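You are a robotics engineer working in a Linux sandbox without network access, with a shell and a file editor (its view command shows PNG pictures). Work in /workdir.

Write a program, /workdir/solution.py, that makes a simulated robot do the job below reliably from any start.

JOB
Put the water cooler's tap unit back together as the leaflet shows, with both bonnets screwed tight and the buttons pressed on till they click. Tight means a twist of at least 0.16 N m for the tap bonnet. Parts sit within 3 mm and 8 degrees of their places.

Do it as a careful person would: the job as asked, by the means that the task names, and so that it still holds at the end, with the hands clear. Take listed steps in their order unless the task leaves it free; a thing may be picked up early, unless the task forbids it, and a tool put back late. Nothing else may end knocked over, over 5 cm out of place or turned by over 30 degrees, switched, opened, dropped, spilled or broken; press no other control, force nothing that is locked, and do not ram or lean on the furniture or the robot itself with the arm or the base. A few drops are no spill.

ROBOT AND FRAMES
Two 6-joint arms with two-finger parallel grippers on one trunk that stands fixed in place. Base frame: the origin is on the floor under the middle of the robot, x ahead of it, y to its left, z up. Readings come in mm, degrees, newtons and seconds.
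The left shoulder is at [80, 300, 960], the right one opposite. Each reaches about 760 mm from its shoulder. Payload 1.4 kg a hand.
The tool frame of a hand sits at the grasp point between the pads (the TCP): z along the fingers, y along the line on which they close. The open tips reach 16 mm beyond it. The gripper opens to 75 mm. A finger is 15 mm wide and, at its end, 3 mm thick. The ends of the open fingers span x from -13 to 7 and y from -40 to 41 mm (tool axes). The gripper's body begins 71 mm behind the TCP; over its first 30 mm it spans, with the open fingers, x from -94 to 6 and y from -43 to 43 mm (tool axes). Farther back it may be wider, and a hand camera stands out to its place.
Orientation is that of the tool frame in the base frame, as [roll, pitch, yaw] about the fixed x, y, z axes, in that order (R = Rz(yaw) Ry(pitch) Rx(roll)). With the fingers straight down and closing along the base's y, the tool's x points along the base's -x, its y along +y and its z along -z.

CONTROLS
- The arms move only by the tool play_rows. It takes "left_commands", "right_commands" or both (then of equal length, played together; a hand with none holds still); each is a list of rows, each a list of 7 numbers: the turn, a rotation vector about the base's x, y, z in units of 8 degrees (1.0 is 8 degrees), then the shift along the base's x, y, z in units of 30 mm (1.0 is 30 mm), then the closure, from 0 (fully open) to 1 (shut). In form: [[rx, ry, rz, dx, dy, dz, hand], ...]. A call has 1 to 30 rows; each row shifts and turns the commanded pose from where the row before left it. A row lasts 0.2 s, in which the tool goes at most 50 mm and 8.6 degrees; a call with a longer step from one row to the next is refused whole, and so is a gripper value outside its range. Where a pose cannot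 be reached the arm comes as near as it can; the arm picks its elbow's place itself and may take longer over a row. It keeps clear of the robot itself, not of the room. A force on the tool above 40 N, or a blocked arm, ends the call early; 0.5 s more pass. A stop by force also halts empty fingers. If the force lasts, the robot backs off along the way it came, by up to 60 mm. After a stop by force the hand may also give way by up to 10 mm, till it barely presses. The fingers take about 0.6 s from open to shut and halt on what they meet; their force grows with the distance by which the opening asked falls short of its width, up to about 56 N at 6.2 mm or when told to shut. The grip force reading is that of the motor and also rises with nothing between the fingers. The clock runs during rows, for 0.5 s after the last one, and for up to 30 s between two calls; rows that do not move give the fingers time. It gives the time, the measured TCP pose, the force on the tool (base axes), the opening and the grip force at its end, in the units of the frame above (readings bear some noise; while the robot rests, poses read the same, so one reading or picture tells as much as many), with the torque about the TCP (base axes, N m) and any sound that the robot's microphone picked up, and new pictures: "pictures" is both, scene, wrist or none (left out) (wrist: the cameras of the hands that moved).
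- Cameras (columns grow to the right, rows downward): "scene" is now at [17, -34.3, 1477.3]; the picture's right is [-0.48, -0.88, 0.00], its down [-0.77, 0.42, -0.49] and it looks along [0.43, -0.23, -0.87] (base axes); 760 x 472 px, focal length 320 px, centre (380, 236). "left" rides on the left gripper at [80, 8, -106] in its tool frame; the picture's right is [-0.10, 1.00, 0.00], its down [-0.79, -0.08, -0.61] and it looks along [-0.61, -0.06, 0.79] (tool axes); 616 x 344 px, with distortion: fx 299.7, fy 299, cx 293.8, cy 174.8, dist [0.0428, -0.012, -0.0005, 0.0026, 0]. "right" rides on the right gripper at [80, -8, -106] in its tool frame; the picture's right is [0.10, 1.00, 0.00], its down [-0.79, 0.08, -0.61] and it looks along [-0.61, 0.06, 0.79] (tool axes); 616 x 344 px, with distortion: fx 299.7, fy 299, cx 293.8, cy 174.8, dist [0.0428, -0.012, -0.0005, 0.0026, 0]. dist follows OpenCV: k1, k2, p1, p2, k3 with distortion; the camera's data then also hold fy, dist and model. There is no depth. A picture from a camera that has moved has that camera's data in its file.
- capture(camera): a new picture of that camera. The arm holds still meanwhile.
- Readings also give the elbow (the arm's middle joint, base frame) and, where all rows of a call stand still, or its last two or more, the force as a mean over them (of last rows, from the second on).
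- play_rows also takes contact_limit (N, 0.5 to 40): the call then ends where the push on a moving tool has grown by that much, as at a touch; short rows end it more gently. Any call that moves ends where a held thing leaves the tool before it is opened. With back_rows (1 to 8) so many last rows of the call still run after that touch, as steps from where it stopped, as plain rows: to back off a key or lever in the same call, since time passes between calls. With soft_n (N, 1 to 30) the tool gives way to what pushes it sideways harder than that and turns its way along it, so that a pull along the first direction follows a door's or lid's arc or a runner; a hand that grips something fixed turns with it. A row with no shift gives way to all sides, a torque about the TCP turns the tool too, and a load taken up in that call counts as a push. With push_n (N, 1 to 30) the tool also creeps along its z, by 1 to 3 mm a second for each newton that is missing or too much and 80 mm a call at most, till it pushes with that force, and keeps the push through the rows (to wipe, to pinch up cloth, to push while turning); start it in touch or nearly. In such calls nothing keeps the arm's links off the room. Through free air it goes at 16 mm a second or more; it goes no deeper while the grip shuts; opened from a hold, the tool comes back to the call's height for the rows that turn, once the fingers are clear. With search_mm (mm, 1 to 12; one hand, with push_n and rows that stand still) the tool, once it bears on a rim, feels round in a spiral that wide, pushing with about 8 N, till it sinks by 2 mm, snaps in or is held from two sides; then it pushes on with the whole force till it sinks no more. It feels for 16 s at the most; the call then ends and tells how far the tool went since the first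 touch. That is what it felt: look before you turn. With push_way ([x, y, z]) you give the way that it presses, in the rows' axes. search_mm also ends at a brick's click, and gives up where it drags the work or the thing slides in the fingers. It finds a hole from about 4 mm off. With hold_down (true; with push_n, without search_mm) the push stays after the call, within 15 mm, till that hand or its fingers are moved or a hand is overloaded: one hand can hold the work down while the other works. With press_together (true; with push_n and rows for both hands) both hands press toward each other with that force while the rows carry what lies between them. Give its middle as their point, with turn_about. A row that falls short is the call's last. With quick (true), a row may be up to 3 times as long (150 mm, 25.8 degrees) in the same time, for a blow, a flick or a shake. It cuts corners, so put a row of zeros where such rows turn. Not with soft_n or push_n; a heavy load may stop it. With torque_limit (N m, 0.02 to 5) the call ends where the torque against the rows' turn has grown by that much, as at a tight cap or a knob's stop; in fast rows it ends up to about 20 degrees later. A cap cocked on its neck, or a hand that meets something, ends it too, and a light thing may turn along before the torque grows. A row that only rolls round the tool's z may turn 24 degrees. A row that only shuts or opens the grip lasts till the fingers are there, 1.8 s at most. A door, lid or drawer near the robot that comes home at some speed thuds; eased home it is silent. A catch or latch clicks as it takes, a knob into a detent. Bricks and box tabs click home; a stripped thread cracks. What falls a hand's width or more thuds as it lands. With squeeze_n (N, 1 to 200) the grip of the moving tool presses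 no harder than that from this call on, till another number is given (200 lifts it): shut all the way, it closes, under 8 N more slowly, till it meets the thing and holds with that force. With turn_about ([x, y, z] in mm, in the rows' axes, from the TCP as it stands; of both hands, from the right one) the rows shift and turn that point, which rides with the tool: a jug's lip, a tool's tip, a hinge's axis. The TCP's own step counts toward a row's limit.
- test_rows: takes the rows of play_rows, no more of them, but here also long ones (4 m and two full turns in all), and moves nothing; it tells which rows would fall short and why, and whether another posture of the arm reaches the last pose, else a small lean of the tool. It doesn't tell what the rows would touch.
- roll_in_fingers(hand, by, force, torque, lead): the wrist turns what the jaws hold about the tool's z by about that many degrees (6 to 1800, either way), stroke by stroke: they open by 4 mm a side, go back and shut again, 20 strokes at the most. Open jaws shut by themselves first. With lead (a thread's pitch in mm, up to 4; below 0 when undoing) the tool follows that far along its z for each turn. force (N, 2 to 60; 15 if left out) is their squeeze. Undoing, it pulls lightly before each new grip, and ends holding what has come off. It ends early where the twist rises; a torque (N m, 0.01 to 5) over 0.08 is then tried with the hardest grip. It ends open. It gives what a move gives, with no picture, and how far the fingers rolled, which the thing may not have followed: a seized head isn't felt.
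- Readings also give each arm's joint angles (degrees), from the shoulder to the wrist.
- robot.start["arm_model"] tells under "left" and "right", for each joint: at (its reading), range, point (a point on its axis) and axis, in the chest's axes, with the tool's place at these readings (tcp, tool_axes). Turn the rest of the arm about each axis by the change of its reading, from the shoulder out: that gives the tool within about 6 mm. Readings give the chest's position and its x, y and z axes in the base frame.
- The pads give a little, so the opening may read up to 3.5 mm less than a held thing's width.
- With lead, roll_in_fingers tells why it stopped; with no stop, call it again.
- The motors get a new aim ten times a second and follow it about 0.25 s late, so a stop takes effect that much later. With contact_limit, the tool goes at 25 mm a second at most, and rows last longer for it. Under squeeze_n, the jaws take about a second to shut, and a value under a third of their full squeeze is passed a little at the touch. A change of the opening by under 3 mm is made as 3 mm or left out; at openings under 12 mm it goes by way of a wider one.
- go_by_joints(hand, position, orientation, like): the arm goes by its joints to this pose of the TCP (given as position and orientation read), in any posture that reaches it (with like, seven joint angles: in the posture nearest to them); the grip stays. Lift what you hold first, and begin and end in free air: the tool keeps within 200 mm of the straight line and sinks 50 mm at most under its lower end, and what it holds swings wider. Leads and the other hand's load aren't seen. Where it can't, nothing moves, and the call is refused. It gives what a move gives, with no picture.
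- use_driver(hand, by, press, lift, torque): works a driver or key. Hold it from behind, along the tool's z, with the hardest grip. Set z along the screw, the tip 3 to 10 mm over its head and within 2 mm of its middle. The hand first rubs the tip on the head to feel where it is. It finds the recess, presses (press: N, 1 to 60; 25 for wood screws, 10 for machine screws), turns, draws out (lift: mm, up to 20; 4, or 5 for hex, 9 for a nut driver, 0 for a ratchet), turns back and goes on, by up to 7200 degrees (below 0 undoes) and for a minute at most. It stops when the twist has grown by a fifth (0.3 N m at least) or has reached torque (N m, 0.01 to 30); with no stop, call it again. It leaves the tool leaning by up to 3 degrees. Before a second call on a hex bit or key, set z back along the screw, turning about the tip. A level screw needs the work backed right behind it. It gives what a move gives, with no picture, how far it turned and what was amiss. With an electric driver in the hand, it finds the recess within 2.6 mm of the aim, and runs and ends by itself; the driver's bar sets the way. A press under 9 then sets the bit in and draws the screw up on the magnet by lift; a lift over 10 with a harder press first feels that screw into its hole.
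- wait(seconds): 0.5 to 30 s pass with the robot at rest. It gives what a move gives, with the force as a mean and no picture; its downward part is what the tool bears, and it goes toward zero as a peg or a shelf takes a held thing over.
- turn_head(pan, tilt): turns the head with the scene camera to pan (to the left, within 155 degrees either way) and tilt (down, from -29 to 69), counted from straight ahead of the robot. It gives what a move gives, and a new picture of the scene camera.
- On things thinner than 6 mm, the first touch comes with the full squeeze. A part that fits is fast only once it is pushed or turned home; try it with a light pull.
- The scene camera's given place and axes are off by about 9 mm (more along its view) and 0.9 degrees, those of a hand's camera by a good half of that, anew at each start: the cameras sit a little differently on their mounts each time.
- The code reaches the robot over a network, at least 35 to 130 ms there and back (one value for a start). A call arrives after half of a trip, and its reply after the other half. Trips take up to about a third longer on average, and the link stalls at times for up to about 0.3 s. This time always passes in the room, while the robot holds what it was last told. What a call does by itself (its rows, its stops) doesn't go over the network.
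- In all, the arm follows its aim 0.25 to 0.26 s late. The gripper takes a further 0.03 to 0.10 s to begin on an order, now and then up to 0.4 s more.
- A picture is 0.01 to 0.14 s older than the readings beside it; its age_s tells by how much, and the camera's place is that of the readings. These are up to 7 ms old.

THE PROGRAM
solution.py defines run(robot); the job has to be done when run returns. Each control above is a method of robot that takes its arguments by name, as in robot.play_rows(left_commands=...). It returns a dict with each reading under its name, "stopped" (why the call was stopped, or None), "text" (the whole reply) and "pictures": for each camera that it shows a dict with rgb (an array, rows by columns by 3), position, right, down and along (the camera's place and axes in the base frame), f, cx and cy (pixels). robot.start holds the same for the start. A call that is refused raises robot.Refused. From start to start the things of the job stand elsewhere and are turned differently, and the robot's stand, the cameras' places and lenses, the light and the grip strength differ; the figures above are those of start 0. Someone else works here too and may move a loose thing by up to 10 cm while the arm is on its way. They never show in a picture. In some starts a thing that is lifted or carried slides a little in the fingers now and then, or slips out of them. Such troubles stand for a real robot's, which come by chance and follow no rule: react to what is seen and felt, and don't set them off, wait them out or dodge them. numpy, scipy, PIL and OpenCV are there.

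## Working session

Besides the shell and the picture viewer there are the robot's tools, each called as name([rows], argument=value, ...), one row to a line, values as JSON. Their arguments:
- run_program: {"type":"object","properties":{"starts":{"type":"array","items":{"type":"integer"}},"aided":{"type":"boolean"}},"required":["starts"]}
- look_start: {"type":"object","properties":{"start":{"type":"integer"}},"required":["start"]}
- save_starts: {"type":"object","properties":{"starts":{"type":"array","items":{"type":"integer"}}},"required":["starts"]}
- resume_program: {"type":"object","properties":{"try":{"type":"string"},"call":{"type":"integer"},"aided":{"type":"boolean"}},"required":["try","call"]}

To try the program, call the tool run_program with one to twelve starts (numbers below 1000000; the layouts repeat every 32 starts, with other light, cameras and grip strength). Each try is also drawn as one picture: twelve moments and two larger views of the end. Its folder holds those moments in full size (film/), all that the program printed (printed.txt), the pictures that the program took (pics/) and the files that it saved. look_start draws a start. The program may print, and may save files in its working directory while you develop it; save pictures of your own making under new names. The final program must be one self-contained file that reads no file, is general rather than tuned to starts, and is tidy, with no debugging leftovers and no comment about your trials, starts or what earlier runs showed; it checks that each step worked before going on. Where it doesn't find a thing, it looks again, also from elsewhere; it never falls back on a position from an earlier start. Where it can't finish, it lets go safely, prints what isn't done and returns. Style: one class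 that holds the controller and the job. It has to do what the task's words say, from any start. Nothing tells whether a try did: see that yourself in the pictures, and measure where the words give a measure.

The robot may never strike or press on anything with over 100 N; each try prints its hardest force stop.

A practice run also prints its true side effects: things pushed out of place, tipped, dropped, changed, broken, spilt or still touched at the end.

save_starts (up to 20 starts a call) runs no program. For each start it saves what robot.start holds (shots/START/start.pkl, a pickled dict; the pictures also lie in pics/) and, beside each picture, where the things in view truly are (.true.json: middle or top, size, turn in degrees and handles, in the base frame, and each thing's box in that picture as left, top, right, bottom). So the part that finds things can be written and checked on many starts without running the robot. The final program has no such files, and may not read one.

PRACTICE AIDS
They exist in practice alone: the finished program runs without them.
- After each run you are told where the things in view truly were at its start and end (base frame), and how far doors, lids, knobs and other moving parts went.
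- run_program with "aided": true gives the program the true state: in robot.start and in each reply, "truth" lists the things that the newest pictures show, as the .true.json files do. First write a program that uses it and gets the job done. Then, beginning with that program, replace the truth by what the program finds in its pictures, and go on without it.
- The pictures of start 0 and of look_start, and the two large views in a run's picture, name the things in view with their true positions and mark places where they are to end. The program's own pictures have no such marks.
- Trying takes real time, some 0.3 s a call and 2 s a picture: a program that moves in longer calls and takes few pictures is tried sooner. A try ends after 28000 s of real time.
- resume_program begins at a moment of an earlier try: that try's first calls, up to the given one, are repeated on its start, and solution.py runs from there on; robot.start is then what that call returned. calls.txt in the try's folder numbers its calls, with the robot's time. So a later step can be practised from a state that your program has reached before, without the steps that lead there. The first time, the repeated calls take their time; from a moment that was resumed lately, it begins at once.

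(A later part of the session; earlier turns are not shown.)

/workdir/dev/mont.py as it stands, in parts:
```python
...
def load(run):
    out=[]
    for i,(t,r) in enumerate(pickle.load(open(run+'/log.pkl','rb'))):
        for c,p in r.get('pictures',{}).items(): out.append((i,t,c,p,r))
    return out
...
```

```bash
cd /workdir; cat src/d_move.py; cat dev/x_settle.py; cat dev/lib.py; cat dev/build.py
```

```text
    # ------------------------------------------------------------ room to move

    def obstacles(self, hand, without=()):
        """All that this hand's arm must not touch."""
        mat = self.where(self.mat)
        boxes = [bounds(mat @ frame, corners) for frame, corners in SURROUNDINGS]
        boxes += [bounds(np.eye(4), MOUNT_PLATE), bounds(np.eye(4), HEAD_POST)]
        for thing in self.things:
            if thing.known and thing.parent is not hand and not any(thing is other for other in without):
                frame = self.where(thing)
                boxes += [bounds(frame, piece.corners) for piece in thing.model.walls]
        other = self.other(hand)
        for centre, radius in zip(arm_balls(forward(other.base, self.true_joints(other))), ARM_BALLS[:, 4]):
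            boxes.append(bounds(shift(*centre), lathe((radius, -radius), (radius, radius), sides=4)))
        return np.array(boxes)

    def other(self, hand):
        return self.hands[hand is self.hands[0]]

    def hand_points(self, opening, load=None, grasp=None):
        """Surface of the hand and its load in the tool's frame, each point with the room it needs."""
        tip, rest, palm = self.skins['hand']
        finger = np.vstack([tip, rest]) + [0, opening / 2, 0, 0]
        points = [finger, finger * [1, -1, 1, 1], palm]
        if load is not None:
            surface = carry(self.local(load) if grasp is None else grasp, self.skins[load.kind])
            points.append(np.pad(surface, ((0, 0), (0, 1))))
        return np.vstack(points)

    def clearance(self, hand, joints, points, obstacles, enough=40.0):
        frames = forward(hand.base, joints)
        arm = (distances(obstacles, arm_balls(frames)[3:]) - ARM_BALLS[3:, 4]).min()
        middle = (points[:, :3].min(0) + points[:, :3].max(0)) / 2
        size = np.linalg.norm(points[:, :3] - middle, axis=1).max()
        near = distances(obstacles, carry(frames[-1], [middle]))[:, 0] < size + enough
        if arm < 0 or not near.any():
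            return min(arm, enough)
        return min(arm, enough, (distances(obstacles[near], carry(frames[-1], points[:, :3])) - points[:, 3]).min())

    def reach(self, hand, frame):
        """True joint angles for a tool pose, or None."""
        joints = backward(hand.base, frame)
        return joints if slack(joints - self.joint_error(hand)) > 0 else None

    def way_is_free(self, hand, start, goal, points, obstacles, margins):
        """Walks a straight line of joint angles in strides that the clearance allows."""
        sweep = max(np.abs(goal - start) @ [750, 750, 500, 320, 250, 130], 1)
        share = 0
        while share < 1:
            need = min(margins[0] + 0.08 * share * sweep, margins[1] + 0.08 * (1 - share) * sweep, 22)
            room = self.clearance(hand, start + share * (goal - start), points, obstacles, 70)
            if room < need:
                return False
            share += max(1.5 * (room - need), 12) / sweep
        return True

    def find_way(self, hand, goal):
        """Corners of a free way from the present joint angles to the goal, or None."""
        start, obstacles = self.true_joints(hand), self.obstacles(hand)
        points, random = self.hand_points(hand.opening, hand.held), np.random.default_rng(1)
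        ends = [self.clearance(hand, joints, points, obstacles) - 3 for joints in (start, goal)]
        if self.way_is_free(hand, start, goal, points, obstacles, ends):
            return [goal]
        trees = [[([start], ends[0])], [([goal], ends[1])]]
        for attempt in range(500):
            mine, theirs = trees[attempt % 2], trees[1 - attempt % 2]
            path, margin = mine[random.integers(len(mine)) if attempt > 30 else 0]
            via = path[-1] + random.uniform(0, 0.7) * (theirs[0][0][0] - path[-1])
            via = via + (random.normal(0, [12, 14, 14, 20, 12, 15]) - [0, 14, 8, 0, 0, 0]) * DEG * random.uniform(0.3, 1.6)
            if (slack(via) < 3 * DEG or self.clearance(hand, via, points, obstacles) < 25
                    or not self.way_is_free(hand, path[-1], via, points, obstacles, (margin, 22))):
                continue
            mine.append((path + [via], 22))
            for rest, last in sorted(theirs, key=lambda node: len(node[0]) + np.linalg.norm(node[0][-1] - via))[:4]:
                if self.way_is_free(hand, via, rest[-1], points, obstacles, (22, last)):
                    way = path + [via] + rest[::-1]
                    return (way[::-1] if attempt % 2 else way)[1:]
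        return None

    # ------------------------------------------------------------ moving

    def set_up_motion(self, start):
        def padded(points, room):
            return np.pad(points, ((0, 0), (0, 1)), constant_values=room)

        tip, *rest = FINGERS[0].pieces
        self.skins = {kind: skin(model.walls, 10 if model.radius > 50 else 6) for kind, model in SHAPES.items()}
        self.skins['hand'] = padded(skin([tip], 4), 0), padded(skin(rest, 12), 2), padded(skin(PALM.pieces, 16), 4)
        for hand in self.hands:
            hand.command, hand.closure = self.tool_reading(hand, start), 0.0
            hand.sag, hand.friction = np.zeros(6), FRICTION.copy()
        self.reply = start

    def take_reply(self, reply):
        self.reply = reply
        for hand in self.hands:
            self.note_posture(hand, self.tool_reading(hand, reply), reply[hand.name + '_opening'])
        return reply

    def play(self, hand, aims, **options):
        """Sends joint aims as rows. Returns whether all of them ran."""
        steps, last = [], backward(hand.base, hand.command)
        for aim in aims:
            count = int(np.nan_to_num(np.abs(aim - last) @ [750, 750, 500, 250, 200, 320]) / 100) + 1
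            steps += list(np.linspace(np.where(np.isnan(last), aim, last), aim, count + 1)[1:])
            last = aim
        rows = []
        for aim in steps:
            frame = forward(hand.base, aim)[-1]
            row = np.r_[rotation_vector(frame @ inverse(hand.command)) / DEG / 8, (frame - hand.command)[:3, 3] / 30]
            parts = int(max(np.linalg.norm(row[:3]), np.linalg.norm(row[3:]) / 1.5)) + 1
            rows += [[*map(float, row / parts), hand.closure]] * parts
            hand.command = frame
        self.sounds = ''
        for first in range(0, len(rows), 30):
            reply = self.take_reply(self.robot.play_rows(**{hand.name + '_commands': rows[first:first + 30]}, **options))
            self.sounds += str(reply.get('sound', ''))
            if reply['stopped'] or 'commanded pose is now' in reply['text'] or 'out of reach' in reply['text']:
                hand.command = self.tool_reading(hand, reply)
                return False
        return True

    def follow(self, hand, path, learn=0.4, force=None, **options):
        """Runs along true joint angles, leading each joint by its friction and by the force wanted."""
        path = np.array([self.true_joints(hand), *path])
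        steps = np.diff(path, axis=0)
        way = np.tanh(steps / (0.03 * DEG)) * (np.ptp(path, axis=0) > 0.1 * DEG)
        aims = path[1:] - self.joint_error(hand) + hand.sag + way * hand.friction
        if force is not None:
            aims += force * np.linspace(0, 1, len(aims) + 1)[1:, None]
        aims = aims.clip(JOINT_LOW - 2 * DEG, JOINT_HIGH + 2 * DEG)
        done = self.play(hand, aims, **options)
        if done and learn:
            lag = aims[-1] - hand.joints - hand.sag - way[-1] * hand.friction
            lag = lag.clip(-DEG, DEG) * (np.abs(way[-1]) > 0.9)
            hand.sag += learn * lag
            hand.friction = (hand.friction + 0.12 * lag * way[-1]).clip(0.4 * FRICTION, 2.2 * FRICTION)
        return done

    def travel(self, hand, frame):
        """Goes to a tool pose by a free way. Returns whether it got there."""
        goal = self.reach(hand, frame)
        way = None if goal is None else self.find_way(hand, goal)
        if way is None:
            return False
        path, last = [], self.true_joints(hand)
        for corner in way:
            count = int(np.abs(corner - last) @ [750, 750, 500, 250, 200, 320] / (45 if hand.held else 70)) + 2
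            eased = (1 - np.cos(np.linspace(0, np.pi, count + 1)[1:, None])) / 2
            path, last = path + list(last + (0.6 * eased + 0.4 * np.linspace(0, 1, count + 1)[1:, None]) * (corner - last)), corner
        return self.follow(hand, path, learn=0.6)

    def line(self, hand, goal, start=None, about=(0, 0, 0), stride=6.0):
        """Joint angles along a straight line of a point on the tool."""
        start = self.where(hand) if start is None else start
        first, last = carry(start, about), carry(goal, about)
        spin = rotation_vector(goal @ inverse(start))
        count = int(max(np.linalg.norm(last - first), 90 * np.linalg.norm(spin)) / stride) + 1
        return [backward(hand.base, pose(turn(share * spin) @ start, first + share * (last - first))
                         @ shift(*-np.array(about))) for share in np.linspace(0, 1, count + 1)[1:]]

    def glide(self, hand, goal, about=(0, 0, 0), stride=6.0, **options):
        path = self.line(hand, goal, about=about, stride=stride)
        return not np.isnan(path).any() and self.follow(hand, path, **options)

    def miss(self, hand, goal, about):
        here = self.where(hand)
        return np.r_[rotation_vector(goal @ inverse(here)), carry(goal, about) - carry(here, about)]

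    def nudge(self, hand, goal, about, allowed, **options):
        """Small move with as few joints as will do, since each joint that slips adds its own error."""
        joints, scale = self.true_joints(hand), np.array(allowed) * [DEG, DEG, DEG, 1, 1, 1]
        frames = forward(hand.base, joints)
        rates = joint_twists(frames, carry(frames[-1], about)) / scale[:, None]
        wanted, options_by_cost = self.miss(hand, goal, about) / scale, []
        for pattern in range(1, 64):
            used = pattern >> np.arange(6) & 1 > 0
            step = np.zeros(6)
            step[used] = np.linalg.lstsq(rates[:, used], wanted, rcond=1e-4)[0]
            scatter = used * np.where(np.abs(step) < 0.25 * DEG, 0.17, 0.12) * DEG
            cost = ((rates @ step - wanted) ** 2).sum() + ((rates * scatter) ** 2).sum()
            options_by_cost.append((cost + 100 * (slack(hand.joints + step) < -DEG), pattern, step))
        step = min(options_by_cost)[2]
        count = int(np.linalg.norm(wanted[3:] * scale[3:]) / 5) + 1
        return self.follow(hand, joints + np.linspace(0, 1, count + 1)[1:, None] * step, **options)

    def settle(self, hand, goal, about=(0, 0, 0), allowed=(1, 1, 1.5, 0.7, 0.7, 1), tries=8):
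        """Nudges till the tool's turn (degrees) and a point's place miss by no more than allowed."""
        scale = np.array(allowed) * [DEG, DEG, DEG, 1, 1, 1]
        for attempt in range(tries + 1):
            miss = np.abs(self.miss(hand, goal, about) / scale).max()
            if miss < 1 + 0.06 * attempt:
                return True
            if attempt == tries or not self.nudge(hand, goal, about, allowed):
                return False

    def set_opening(self, hand, opening, **options):
        hand.closure = float(np.clip(1 - opening / 75, 0, 1))
        rows = [[0.0] * 6 + [hand.closure]] * 2
        return self.take_reply(self.robot.play_rows(**{hand.name + '_commands': rows}, **options))

    def look(self, camera):
        return self.open_view(camera.name, self.robot.capture(camera=camera.name)['pictures'][camera.name])
import pickle,time
np.set_printoptions(precision=2,suppress=True,linewidth=200)
def run(robot):
    j=TapUnitJob(); j.robot=robot; j.set_up_beliefs(robot.start); j.set_up_motion(robot.start)
    T={t['name']:t for t in robot.start['truth']}; g=T['drip grille']['centre']; O=shift(g[0]+175-16.5,g[1]+105,740)
    j.unit=j.add_thing('unit',UNIT,None,O,[0,0,1*DEG,1,1,0,0]); j.mat=j.add_thing('mat',MAT,None,O,[0,0,.1*DEG,1,1,0,0])
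    rng=np.random.default_rng(0); t0=time.time()
    for h in j.hands:
        print(j.travel(h,pose(tool_axes(h.side*40*DEG,10*DEG),[280,h.side*480,1040])))
    for h in j.hands:
        for k in range(10):
            p=carry(O,[-40,h.side*52,250]) if k%2 else carry(O,[-120,h.side*200,120]); p=p+rng.uniform(-15,15,3)
            G=pose(tool_axes(azimuth(p-h.base),(50 if k%2 else 35)*DEG),p)
            if not j.travel(h,G): print('no way'); continue
            print(h.name,k,'arrive',j.miss(h,G,(0,0,10))*[57,57,57,1,1,1])
            for dz,al in((-10,(1,1,1.5,.7,.7,1.5)),(-18,(1.5,1.5,2,.4,.4,1)),(-24,(2,2,2,.4,.4,1))):
                G2=shift(z=dz)@G; out=[]
                for i in range(6):
                    j.nudge(h,G2,(0,0,10),al); m=j.miss(h,G2,(0,0,10))*[57,57,57,1,1,1]; out.append(m[3:])
                    if np.abs(m/al).max()<1: break
                print('     ',dz,len(out),*out,m[:3])
            print('      sag',h.sag/DEG,'fr',h.friction/DEG)
        j.travel(h,pose(tool_axes(h.side*40*DEG,10*DEG),[280,h.side*480,1040]))
    print('real',time.time()-t0)
import sys,pickle,time
sys.path.insert(0,'/workdir/dev')
from mont import load,mont,bright
import numpy as np
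np.set_printoptions(precision=2,suppress=True,linewidth=220)
def source(*names): return ''.join(open('/workdir/src/'+n+'.py').read() for n in names)
def overlay(view,fits,sc=2,flip=True):
    import cv2
    im=cv2.resize(bright(view.rgb),None,fx=sc,fy=sc,interpolation=cv2.INTER_CUBIC)
    for pixels,normals,offsets,left,strength in fits:
        for p,n,o,l,s in zip(pixels,normals,offsets,left,strength):
            c=(0,255,0) if abs(l)<.8 and s>1.6 else (255,0,255) if s>1.6 else (255,160,0)
            u=((p+n*(o-l)+.5)*sc-.5); cv2.circle(im,tuple((u*8).astype(int).tolist()),8 if sc<3 else 12,c,-1,cv2.LINE_AA,3)
    return np.ascontiguousarray(im[::-1,::-1]) if flip and view.camera.name!='scene' else im
def plot(Y,w=1500,h=300,labels=None,lim=None,grid=0.5):
    import cv2
    Y=np.array(Y,float); im=np.full((h,w,3),255,np.uint8); lo,hi=lim or (np.nanmin(Y),np.nanmax(Y))
    fy=lambda v:int(h-14-(v-lo)/(hi-lo+1e-9)*(h-24)); fx=lambda i:int(40+i*(w-50)/max(1,len(Y)-1))
    for g in np.arange(np.ceil(lo/grid)*grid,hi,grid): cv2.line(im,(40,fy(g)),(w,fy(g)),(210,210,210),1); cv2.putText(im,f'{g:.1f}',(2,fy(g)+4),0,.4,(0,0,0),1)
    C=[(255,0,0),(0,160,0),(0,0,255),(230,160,0),(200,0,200),(0,190,190),(0,0,0)]
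    for k in range(Y.shape[1]):
        P=np.array([(fx(i),fy(v)) for i,v in enumerate(Y[:,k])]); cv2.polylines(im,[P],False,C[k%7],1,cv2.LINE_AA)
        for p in P: cv2.circle(im,tuple(p.tolist()),2,C[k%7],-1)
    for i,l in enumerate(labels or []): cv2.putText(im,l,(fx(i)-3,h-2),0,.4,(0,0,0),1)
    return im
import sys
names=['a_geom','b_models','c_see','d_move','e_find','f_job']
import os
s=''.join(open(f'/workdir/src/{n}.py').read() for n in names if os.path.exists(f'/workdir/src/{n}.py'))
for t in sys.argv[1:]: s+='\n\n'+open(f'/workdir/dev/{t}.py').read()
open('/workdir/solution.py','w').write(s); compile(s,'solution.py','exec'); print(len(s.split('\n')),'lines')
```

```bash
cd /workdir; ls start0/pics shots/0 shots/0/pics runs/005_start13 runs/009_start8; cat dev/mont.py; cat dev/bundle.py; head -60 all_starts.txt
```

```text
runs/005_start13:
calls.txt
film
film.png
log.pkl
pics
printed.txt
solution.py

runs/009_start8:
calls.txt
film
film.png
pics
printed.txt
solution.py

shots/0:
pics
start.pkl

shots/0/pics:
000_left.json
000_left.png
000_left.true.json
000_right.json
000_right.png
000_right.true.json
000_scene.json
000_scene.png
000_scene.true.json

start0/pics:
000_left.json
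000_left.png
000_right.json
000_right.png
000_scene.json
000_scene.png
import sys,pickle,cv2,numpy as np
def load(run):
    out=[]
    for i,(t,r) in enumerate(pickle.load(open(run+'/log.pkl','rb'))):
        for c,p in r.get('pictures',{}).items(): out.append((i,t,c,p,r))
    return out
def mont(ims,path,cols=3,sc=1,labels=None):
    ims=[cv2.resize(i,None,fx=sc,fy=sc,interpolation=cv2.INTER_CUBIC) if sc!=1 else i for i in ims]
    h=max(i.shape[0] for i in ims); w=max(i.shape[1] for i in ims)
    rows=-(-len(ims)//cols); W=np.zeros((rows*h,cols*w,3),np.uint8)
    for k,i in enumerate(ims):
        y,x=k//cols*h,k%cols*w; W[y:y+i.shape[0],x:x+i.shape[1]]=i
        if labels: cv2.putText(W,str(labels[k]),(x+4,y+16),0,0.5,(255,255,0),1)
    cv2.imwrite(path,W[...,::-1])
def bright(im,g=None):
    g=g or 235/max(60,np.percentile(im,99)); return np.clip(im*float(g),0,255).astype(np.uint8)
if __name__=='__main__':
    L=load(sys.argv[1]); sel=[int(a) for a in sys.argv[2].split(',')] if ',' in sys.argv[2] else range(*[int(a) for a in sys.argv[2].split(':')])
    sel=[k for k in sel if k<len(L)]
    cols=int(sys.argv[3]) if len(sys.argv)>3 else 3; sc=float(sys.argv[4]) if len(sys.argv)>4 else 1
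    print(len(L))
    mont([bright(L[k][3]['rgb'] if L[k][2]=='scene' else L[k][3]['rgb'][::-1,::-1]) for k in sel],'/tmp/a.png',cols,sc,[f'{k} {L[k][1]} {L[k][2]}' for k in sel])
"""batch refinement of model dims. exec after the sources."""
def bundle(j,views,builders,iters=(5,4,3,3,2,2,1.6,1.6),fixed=(),sig=3.0,verbose=True):
    # views: list of dict(view, hand, joints, opening, drift, things); builders: {thing: fn}
    N=len(j.state); P0=j.P0
    for reach in iters:
        base={}
        for t,fn in builders.items(): t.model=shape(*fn()); base[t]=t.model.corners
        names=[n for n in DIM if n not in fixed]; D={}
        for n in names:
            DIM[n]+=0.01
            for t,fn in builders.items():
                d=(np.vstack([c for grp in fn() for c in grp])-base[t])/0.01
                if np.abs(d).max()>1e-6: D.setdefault(t,[]).append((names.index(n),d))
            DIM[n]-=0.01
        M=N+len(names)+6*len(views); H=np.zeros((M,M)); g=np.zeros(M); stats=[]
        for k,w in enumerate(views):
            v=w['view']; h=w['hand']
            w['restore']()
            if h: j.state[h.states[6:]]=w['drift']
            tr=[j.trace(v,t) for t in w['things']]
            if sum(len(m.points) for m in tr)<5: continue
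            px,nr,ra,ga=j.linearise(v,w['things'],tr)
            off,stg=find_edges(v.image,px,nr,reach)
            A=np.zeros((len(px),M)); r=np.einsum('na,nak->nk',nr,ra); A[:,:N]=r@ga
            o=0
            for ti,(t,m) in enumerate(zip(w['things'],tr)):
                sl=slice(o,o+len(m.points)); o+=len(m.points); e=t.model.ends[m.edge]; Rw=j.where(t)[:3,:3]
                for i,d in D.get(t,[]):
                    dv=(d[e[:,0]]*(1-m.share[:,None])+d[e[:,1]]*m.share[:,None])@Rw.T
                    A[sl,N+i]=(r[sl,8*ti+3:8*ti+6]*dv).sum(1)
            if h:
                c=N+len(names)+6*k; A[:,c:c+6]=A[:,h.states[6:]]; A[:,h.states[6:]]=0
            wt=stg**4/(stg**4+2.5**4)/.8**2/(1+(off/(reach/2.2))**2)**2
            u=np.flatnonzero(np.abs(A).sum(0)); Au=A[:,u]
            H[np.ix_(u,u)]+=(Au.T*wt)@Au; g[u]+=(Au.T*wt)@off
            w['fit']=(px,nr,off,off,stg); stats.append((np.mean((np.abs(off)<.8)&(stg>1.6)),np.median(np.abs(off[stg>2.5])) if (stg>2.5).any() else np.nan))
        x=np.r_[j.state,[DIM[n]-DIM0.setdefault(n,DIM[n]) for n in names],np.concatenate([w['drift'] for w in views])]
        s=np.r_[P0,np.full(len(names),sig),np.tile(DRIFT,len(views))]
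        for h in j.hands: s[h.states[6:]]=0
        f=s>0; Hf=H[np.ix_(f,f)]+np.diag(1/s[f]**2); dx=np.zeros(M); dx[f]=np.linalg.solve(Hf,g[f]-x[f]/s[f]**2)
        sd=np.zeros(M); sd[f]=np.sqrt(np.diag(np.linalg.inv(Hf)))
        j.state+=dx[:N]
        for i,n in enumerate(names): DIM[n]+=dx[N+i]
        for k,w in enumerate(views): w['drift']=w['drift']+dx[N+len(names)+6*k:][:6]
        if verbose: print('reach',reach,np.nanmean(stats,0))
    print(' '.join(f'{n}={DIM[n]:.2f}({sd[N+i]:.2f})' for i,n in enumerate(names) if sd[N+i]<sig*.95))
    return sd
DIM0={}
class Th(SimpleNamespace):
    __hash__=object.__hash__
    __eq__=object.__eq__
SimpleNamespace=Th
== 0 [306.1, 301.4, 1025.5] [220.5, -499.2, 1025.6] [-28.6, 60.9]
   blue tap button [605.0, 199.0, 748.0] [26.0, 26.0, 17.0] -157.0 0 [740.0, 757.0] {}
   drip float [507.0, -236.0, 752.0] [22.0, 22.0, 24.0] 45.0 0 [740.0, 764.0] {}
   drip grille [435.0, -225.0, 755.0] [170.0, 58.0, 9.0] -90.0 0 [750.0, 759.0] {}
   drip pan [452.0, 33.0, 752.0] [170.0, 58.0, 24.0] 54.0 0 [740.0, 764.0] {}
   grey tap button [530.0, -377.0, 748.0] [26.0, 26.0, 17.0] 10.0 0 [740.0, 757.0] {}
   tap bonnet [651.0, -333.0, 757.0] [35.0, 35.0, 46.0] -178.0 90 [740.0, 775.0] {}
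   tap bonnet [652.0, 32.0, 757.0] [35.0, 35.0, 46.0] -96.0 90 [740.0, 775.0] {}
   tap plunger [372.0, -343.0, 766.0] [17.0, 17.0, 53.0] 73.0 0 [740.0, 793.0] {}
   tap plunger [505.0, 157.0, 766.0] [17.0, 17.0, 53.0] -169.0 0 [740.0, 793.0] {}
   tap seal [406.0, -385.0, 751.0] [18.0, 18.0, 22.0] 129.0 0 [740.0, 762.0] {}
   tap seal [565.0, 106.0, 751.0] [18.0, 18.0, 22.0] -132.0 0 [740.0, 762.0] {}
   tap spring [456.0, 158.0, 748.0] [13.0, 13.0, 17.0] -100.0 0 [740.0, 757.0] {}
   tap spring [500.0, -284.0, 748.0] [13.0, 13.0, 17.0] -3.0 0 [740.0, 757.0] {}
== 1 [306.9, 247.4, 1025.8] [265.0, -69.2, 1024.3] [2.9, 58.0]
   blue tap button [360.0, 113.0, 748.0] [26.0, 26.0, 17.0] 7.0 0 [740.0, 757.0] {}
   cooler tap unit [510.0, 80.0, 829.0] [200.0, 130.0, 178.0] -90.0 0 [740.0, 918.0] {}
   drip float [441.0, -231.0, 752.0] [22.0, 22.0, 24.0] 90.0 0 [740.0, 764.0] {}
   drip grille [335.0, -25.0, 755.0] [170.0, 58.0, 9.0] -90.0 0 [750.0, 759.0] {}
   drip pan [356.0, 292.0, 752.0] [170.0, 58.0, 24.0] -78.0 0 [740.0, 764.0] {}
   grey tap button [392.0, -300.0, 748.0] [26.0, 26.0, 17.0] -173.0 0 [740.0, 757.0] {}
   tap bonnet [415.0, -88.0, 757.0] [35.0, 35.0, 46.0] -22.0 90 [740.0, 775.0] {}
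   tap bonnet [447.0, 223.0, 757.0] [35.0, 35.0, 46.0] -24.0 90 [740.0, 775.0] {}
   tap plunger [518.0, 363.0, 766.0] [17.0, 17.0, 53.0] 170.0 0 [740.0, 793.0] {}
   tap plunger [671.0, -160.0, 766.0] [17.0, 17.0, 53.0] 167.0 0 [740.0, 793.0] {}
   tap seal [324.0, -239.0, 751.0] [18.0, 18.0, 22.0] -135.0 0 [740.0, 762.0] {}
   tap seal [380.0, 424.0, 751.0] [18.0, 18.0, 22.0] 175.0 0 [740.0, 762.0] {}
   tap spring [532.0, 279.0, 748.0] [13.0, 13.0, 17.0] 2.0 0 [740.0, 757.0] {}
   tap spring [535.0, -182.0, 748.0] [13.0, 13.0, 17.0] -5.0 0 [740.0, 757.0] {}
   tap unit leaflet [694.0, 80.0, 973.0] [420.0, 193.0, 265.0] -90.0 0 [840.0, 1105.0] {}
== 2 [270.6, 450.4, 1023.6] [254.5, -474.1, 1024.7] [-13.9, 51.5]
   blue tap button [629.0, 303.0, 748.0] [26.0, 26.0, 17.0] -158.0 0 [740.0, 757.0] {}
   drip float [555.0, -214.0, 752.0] [22.0, 22.0, 24.0] -118.0 0 [740.0, 764.0] {}
   drip grille [434.0, -125.0, 755.0] [170.0, 58.0, 9.0] -86.0 0 [750.0, 759.0] {}
   drip pan [467.0, 82.0, 752.0] [170.0, 58.0, 24.0] -92.0 0 [740.0, 764.0] {}
   grey tap button [472.0, -294.0, 748.0] [26.0, 26.0, 17.0] 118.0 0 [740.0, 757.0] {}
   tap bonnet [607.0, -285.0, 757.0] [35.0, 35.0, 46.0] -44.0 90 [740.0, 775.0] {}
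   tap bonnet [667.0, 125.0, 757.0] [35.0, 35.0, 46.0] 71.0 90 [740.0, 775.0] {}
   tap plunger [455.0, 214.0, 766.0] [17.0, 17.0, 53.0] 39.0 0 [740.0, 793.0] {}
   tap plunger [611.0, -180.0, 766.0] [17.0, 17.0, 53.0] 13.0 0 [740.0, 793.0] {}
   tap seal [529.0, -298.0, 751.0] [18.0, 18.0, 22.0] -132.0 0 [740.0, 762.0] {}
   tap seal [563.0, 225.0, 751.0] [18.0, 18.0, 22.0] -115.0 0 [740.0, 762.0] {}
   tap spring [548.0, 261.0, 748.0] [13.0, 13.0, 17.0] -129.0 0 [740.0, 757.0] {}
   tap spring [671.0, -195.0, 748.0] [13.0, 13.0, 17.0] -25.0 0 [740.0, 757.0] {}
== 3 [251.3, 472.0, 1022.1] [271.7, -450.5, 1023.3] [1.1, 55.7]
   blue tap button [646.0, 144.0, 748.0] [26.0, 26.0, 17.0] 122.0 0 [740.0, 757.0] {}
   drip float [691.0, -294.0, 752.0] [22.0, 22.0, 24.0] -91.0 0 [740.0, 764.0] {}
   drip grille [435.0, -125.0, 755.0] [170.0, 58.0, 9.0] -90.0 0 [750.0, 759.0] {}
   drip pan [436.0, 57.0, 752.0] [170.0, 58.0, 24.0] 44.0 0 [740.0, 764.0] {}
   grey tap button [524.0, -151.0, 748.0] [26.0, 26.0, 17.0] -98.0 0 [740.0, 757.0] {}
   tap bonnet [368.0, -287.0, 757.0] [35.0, 35.0, 46.0] 39.0 90 [740.0, 775.0] {}
   tap bonnet [607.0, 260.0, 757.0] [35.0, 35.0, 46.0] -90.0 90 [740.0, 775.0] {}
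   tap plunger [447.0, 260.0, 766.0] [17.0, 17.0, 53.0] -39.0 0 [740.0, 793.0] {}
   tap plunger [633.0, -215.0, 766.0] [17.0, 17.0, 53.0] 75.0 0 [740.0, 793.0] {}
   tap seal [427.0, -245.0, 751.0] [18.0, 18.0, 22.0] 59.0 0 [740.0, 762.0] {}
   tap seal [509.0, 278.0, 751.0] [18.0, 18.0, 22.0] 88.0 0 [740.0, 762.0] {}
   tap spring [539.0, 167.0, 748.0] [13.0, 13.0, 17.0] 172.0 0 [740.0, 757.0] {}
   tap spring [675.0, -185.0, 748.0] [13.0, 13.0, 17.0] 22.0 0 [740.0, 757.0] {}
== 4 [258.5, 464.3, 1023.5] [265.1, -458.3, 1024.4] [-16.6, 59.0]
   blue tap button [752.0, 217.0, 748.0] [26.0, 26.0, 17.0] 32.0 0 [740.0, 757.0] {}
```

View /workdir/start0/pics/000_scene.png

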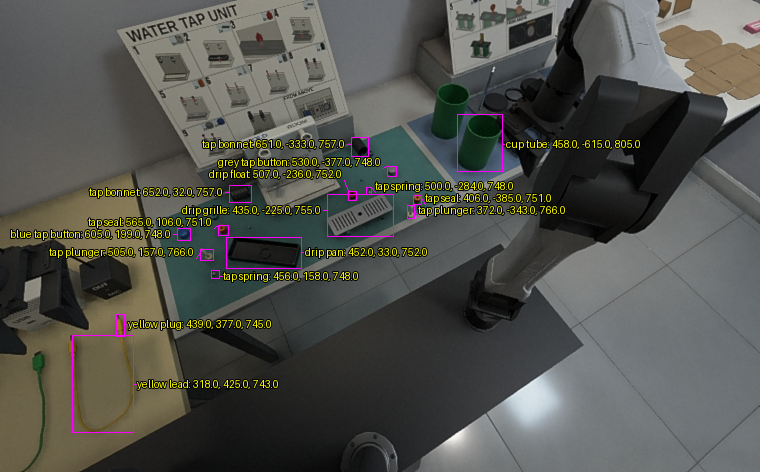

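```bash
cd /workdir; python3 dev/mont.py runs/005_start13 3:15 3 0.9; cp /tmp/a.png /tmp/b.png; python3 dev/mont.py runs/006_start13 3:18 3 0.9; ls runs/004_start1/pics
```

```text
31
59
000_left.json
000_left.png
000_right.json
000_right.png
000_scene.json
000_scene.png
002_left.json
002_left.png
003_scene.json
003_scene.png
004_left.json
004_left.png
005_left.json
005_left.png
006_left.json
006_left.png
007_left.json
007_left.png
008_left.json
008_left.png
010_left.json
010_left.png
011_left.json
011_left.png
012_left.json
012_left.png
013_left.json
013_left.png
014_left.json
014_left.png
016_left.json
016_left.png
017_left.json
017_left.png
```

View /tmp/b.png

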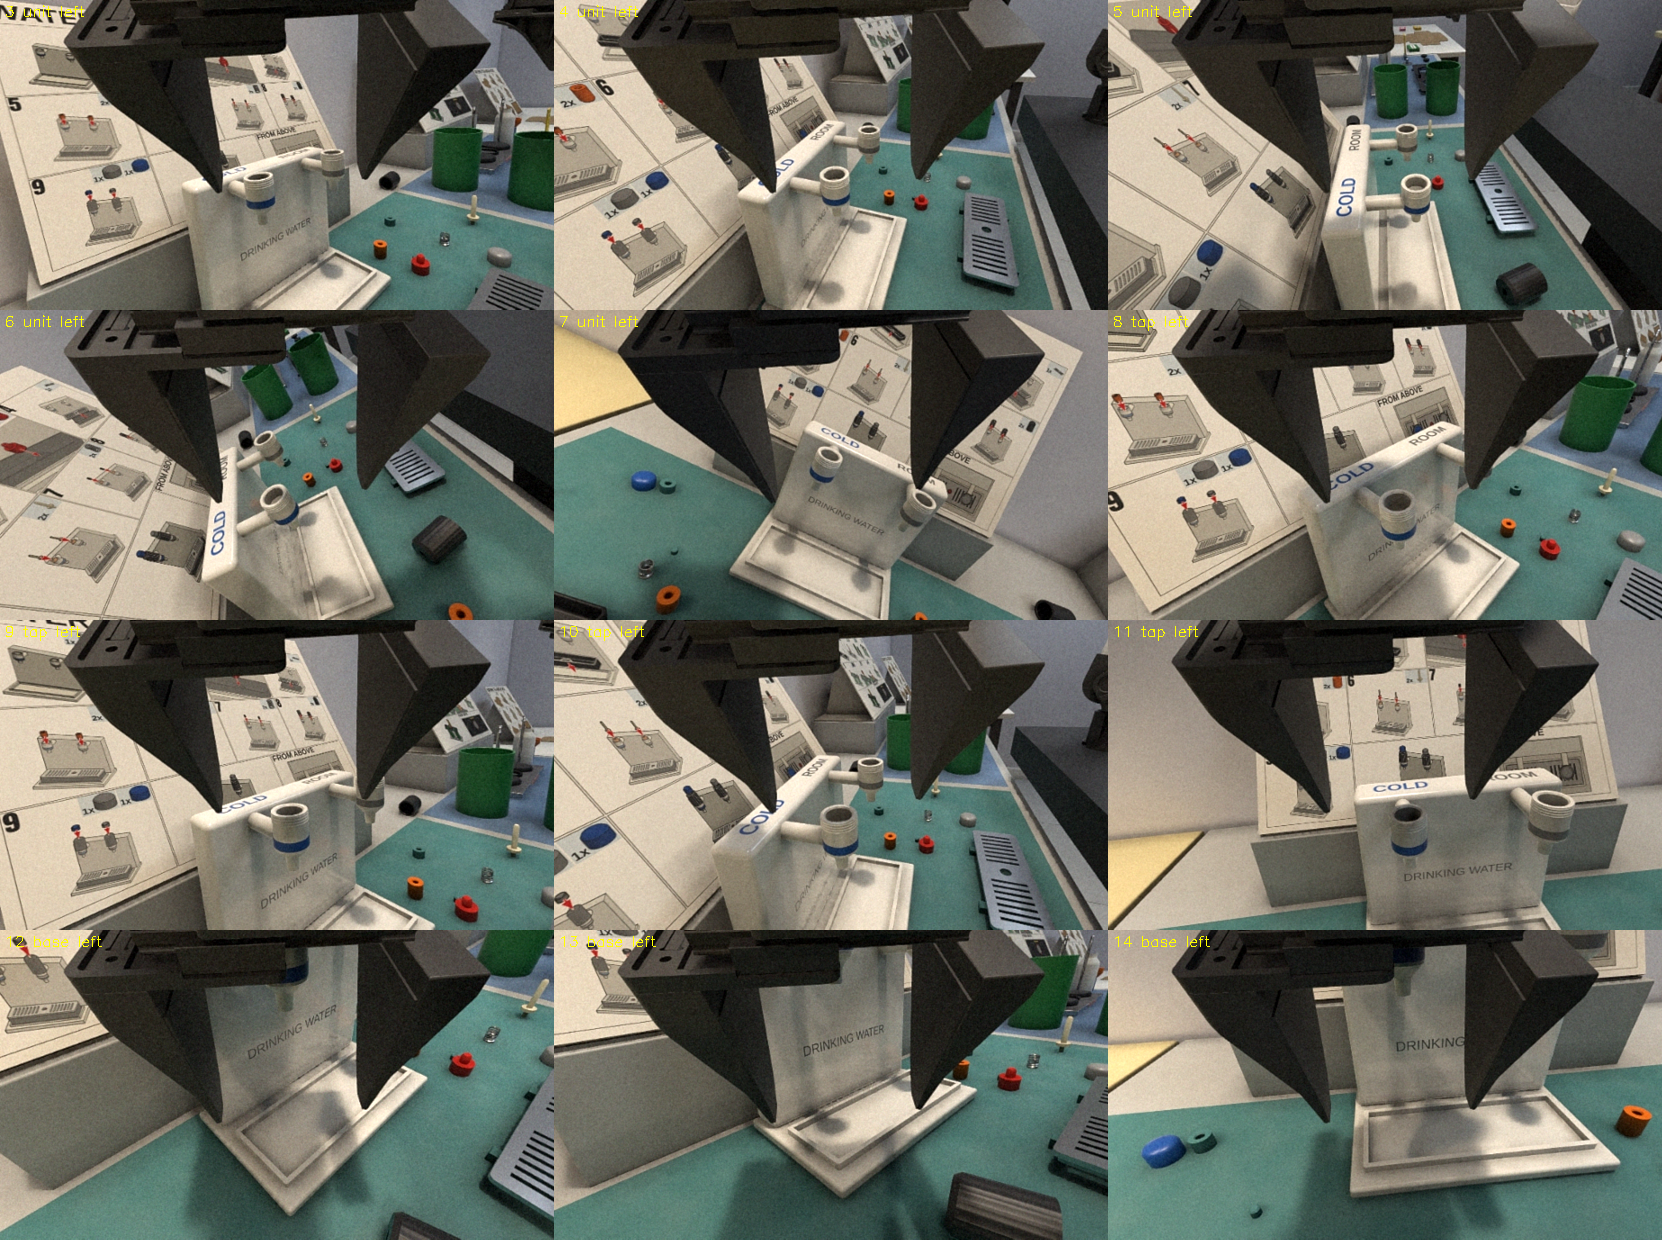

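View /tmp/a.png

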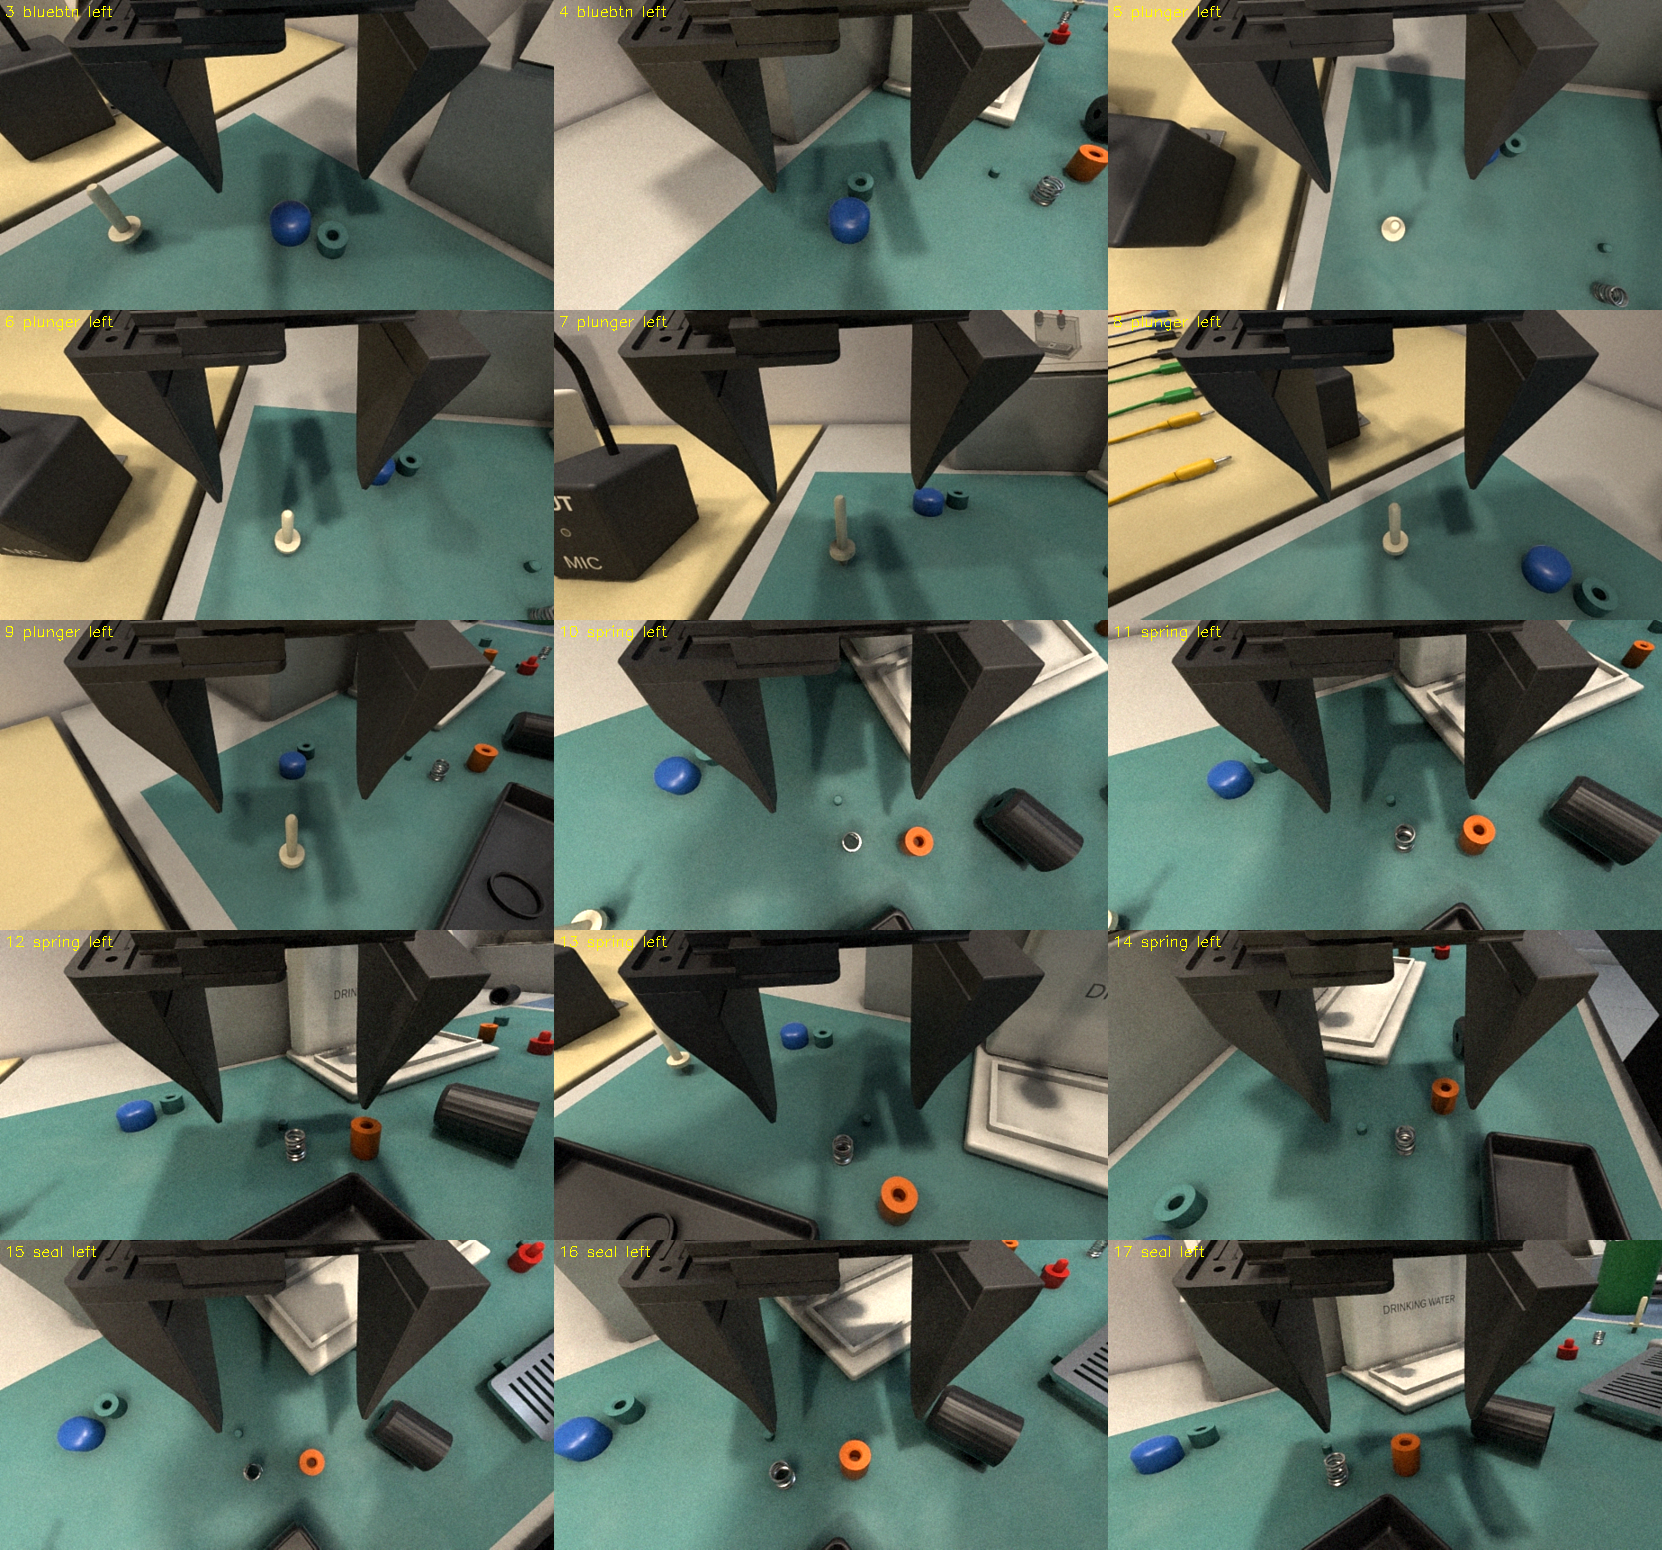

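```bash
cd /workdir; head -5 runs/009_start8/calls.txt; ls runs/009_start8/film; python3 - <<'E'
import pickle
L=pickle.load(open('runs/005_start13/log.pkl','rb'))
for t,r in L[1:3]: print(t,[k for k in r]); print(r.get('text'))
E
cat dev/base1.py | head -30
```

```text
1 3.9 s play_rows
2 8.9 s play_rows
3 15.4 s play_rows
4 16.2 s play_rows
5 17.1 s play_rows
00_0s.png
01_21s.png
02_37s.png
03_54s.png
04_74s.png
05_91s.png
06_110s.png
07_130s.png
08_154s.png
09_180s.png
10_214s.png
11_243s.png
 ['stopped', 'text', 'time_s', 'left_position', 'left_orientation', 'left_force', 'left_torque', 'left_opening', 'left_finger_force', 'left_joint angles', 'left_elbow', 'right_position', 'right_orientation', 'right_force', 'right_torque', 'right_opening', 'right_finger_force', 'right_joint angles', 'right_elbow', 'chest position', 'chest axes', 'head pan, tilt', 'truth', 'pictures', 'arm_model', 'left_mean force', 'right_mean force', "left joints allow a turn about the tool's z of", "right joints allow a turn about the tool's z of", 'cmd']
time_s: 7.3
left_position: [248.8, 420.0, 1000.3]
left_orientation: [179.9, 9.4, -179.9]
left_force: [0.4, -0.6, 0.2]
left_mean force: [0.55, 0.22, 0.19]
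left_torque: [0.0, 0.0, 0.01]
left_opening: 75.0
left_finger_force: 0.0
left_joint angles: [-30.3, -9.6, 0.0, 107.8, 73.6, 85.3, -29.8]
left_elbow: [39.1, 287.9, 1220.0]
right_position: [251.0, -421.3, 1000.3]
right_orientation: [-179.8, 9.7, 179.8]
right_force: [0.9, -1.2, 0.5]
right_mean force: [0.65, -0.52, 0.77]
right_torque: [0.01, 0.01, -0.02]
right_opening: 75.0
right_finger_force: 0.1
right_joint angles: [-30.3, -9.3, 0.0, 107.6, 73.3, 85.3, -29.8]
right_elbow: [40.0, -289.0, 1220.9]
right joints allow a turn about the tool's z of: [160.0, -90.0]
chest position: [0.2, -0.1, 960.0]
chest axes: [[1.0, 0.0, 0.0], [0.0, 1.0, 0.0], [0.0, 0.0, 1.0]]
head pan, tilt: [6.4, 64.4]
scene ['stopped', 'text', 'time_s', 'left_position', 'left_orientation', 'left_force', 'left_torque', 'left_opening', 'left_finger_force', 'left_joint angles', 'left_elbow', 'right_position', 'right_orientation', 'right_force', 'right_torque', 'right_opening', 'right_finger_force', 'right_joint angles', 'right_elbow', 'chest position', 'chest axes', 'head pan, tilt', 'truth', 'pictures', 'arm_model', 'left_mean force', 'right_mean force', "left joints allow a turn about the tool's z of", "right joints allow a turn about the tool's z of", 'taken', 'cmd']
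taken
import pickle
CAM={'left':np.array([80,8,-106.]),'right':np.array([80,-8,-106.])}
CAMR={'left':np.array([[-.10,1,0],[-.79,-.08,-.61],[-.61,-.06,.79]]),'right':np.array([[.10,1,0],[-.79,.08,-.61],[-.61,.06,.79]])}
def toolR(az,tilt,roll=0,side=0): return rot('z',az)@rot('y',-tilt)@rot('x',side)@DOWN@rot('z',roll)
class B:
    def __init__(s,robot):
        s.r=robot; s.last=dict(robot.start); s.grip={'left':0.,'right':0.}; s.log=[]
        s.arm={h:Arm(robot.start,h) for h in s.grip}
        s.cmd={h:s.pose(h) for h in s.grip}; s.quiet=False
    def pose(s,h):
        return np.array(s.last[h+'_position'],float), Rot.from_euler('xyz',s.last[h+'_orientation'],degrees=True).as_matrix()
    def q(s,h): return np.array(s.last[h+'_joint angles'])[J]
    def keep(s,res,tag=''):
        s.last={**s.last,**res}; s.log.append((tag,{**s.last,'pictures':res.get('pictures',{}),'cmd':dict(s.cmd)})); return res
    def rows(s,h,rows,tag='',**k):
        p,R=s.cmd[h]
        for r in rows: p=p+30*np.array(r[3:6]); R=rv(np.radians(8*np.array(r[:3])))@R
        s.cmd[h]=(p,R)
        res=s.keep(s.r.play_rows(**{h+'_commands':[[float(v) for v in r] for r in rows]},**k),tag)
        if 'out of reach' in res['text'] or res['stopped']:
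            print('   !!',res['stopped'],[l for l in res['text'].split('\n') if 'reach' in l])
        return res
    def rel(s,h,d,w=(0,0,0),step=35,n=None,hold=0,**k):
        d=np.array(d,float); w=np.array(w,float)
        n=n or int(max(1,np.ceil(np.linalg.norm(d)/step),np.ceil(np.linalg.norm(w)/7.5)))
        return s.rows(h,[list(w/8/n)+list(d/30/n)+[s.grip[h]]]*n+[[0]*6+[s.grip[h]]]*hold,**k)
    def go(s,h,p,R,**k):
        p0,R0=s.cmd[h]
        res=s.rel(h,np.array(p)-p0,Rot.from_matrix(R@R0.T).as_rotvec(degrees=True),**k)
        p1,R1=s.pose(h)
```

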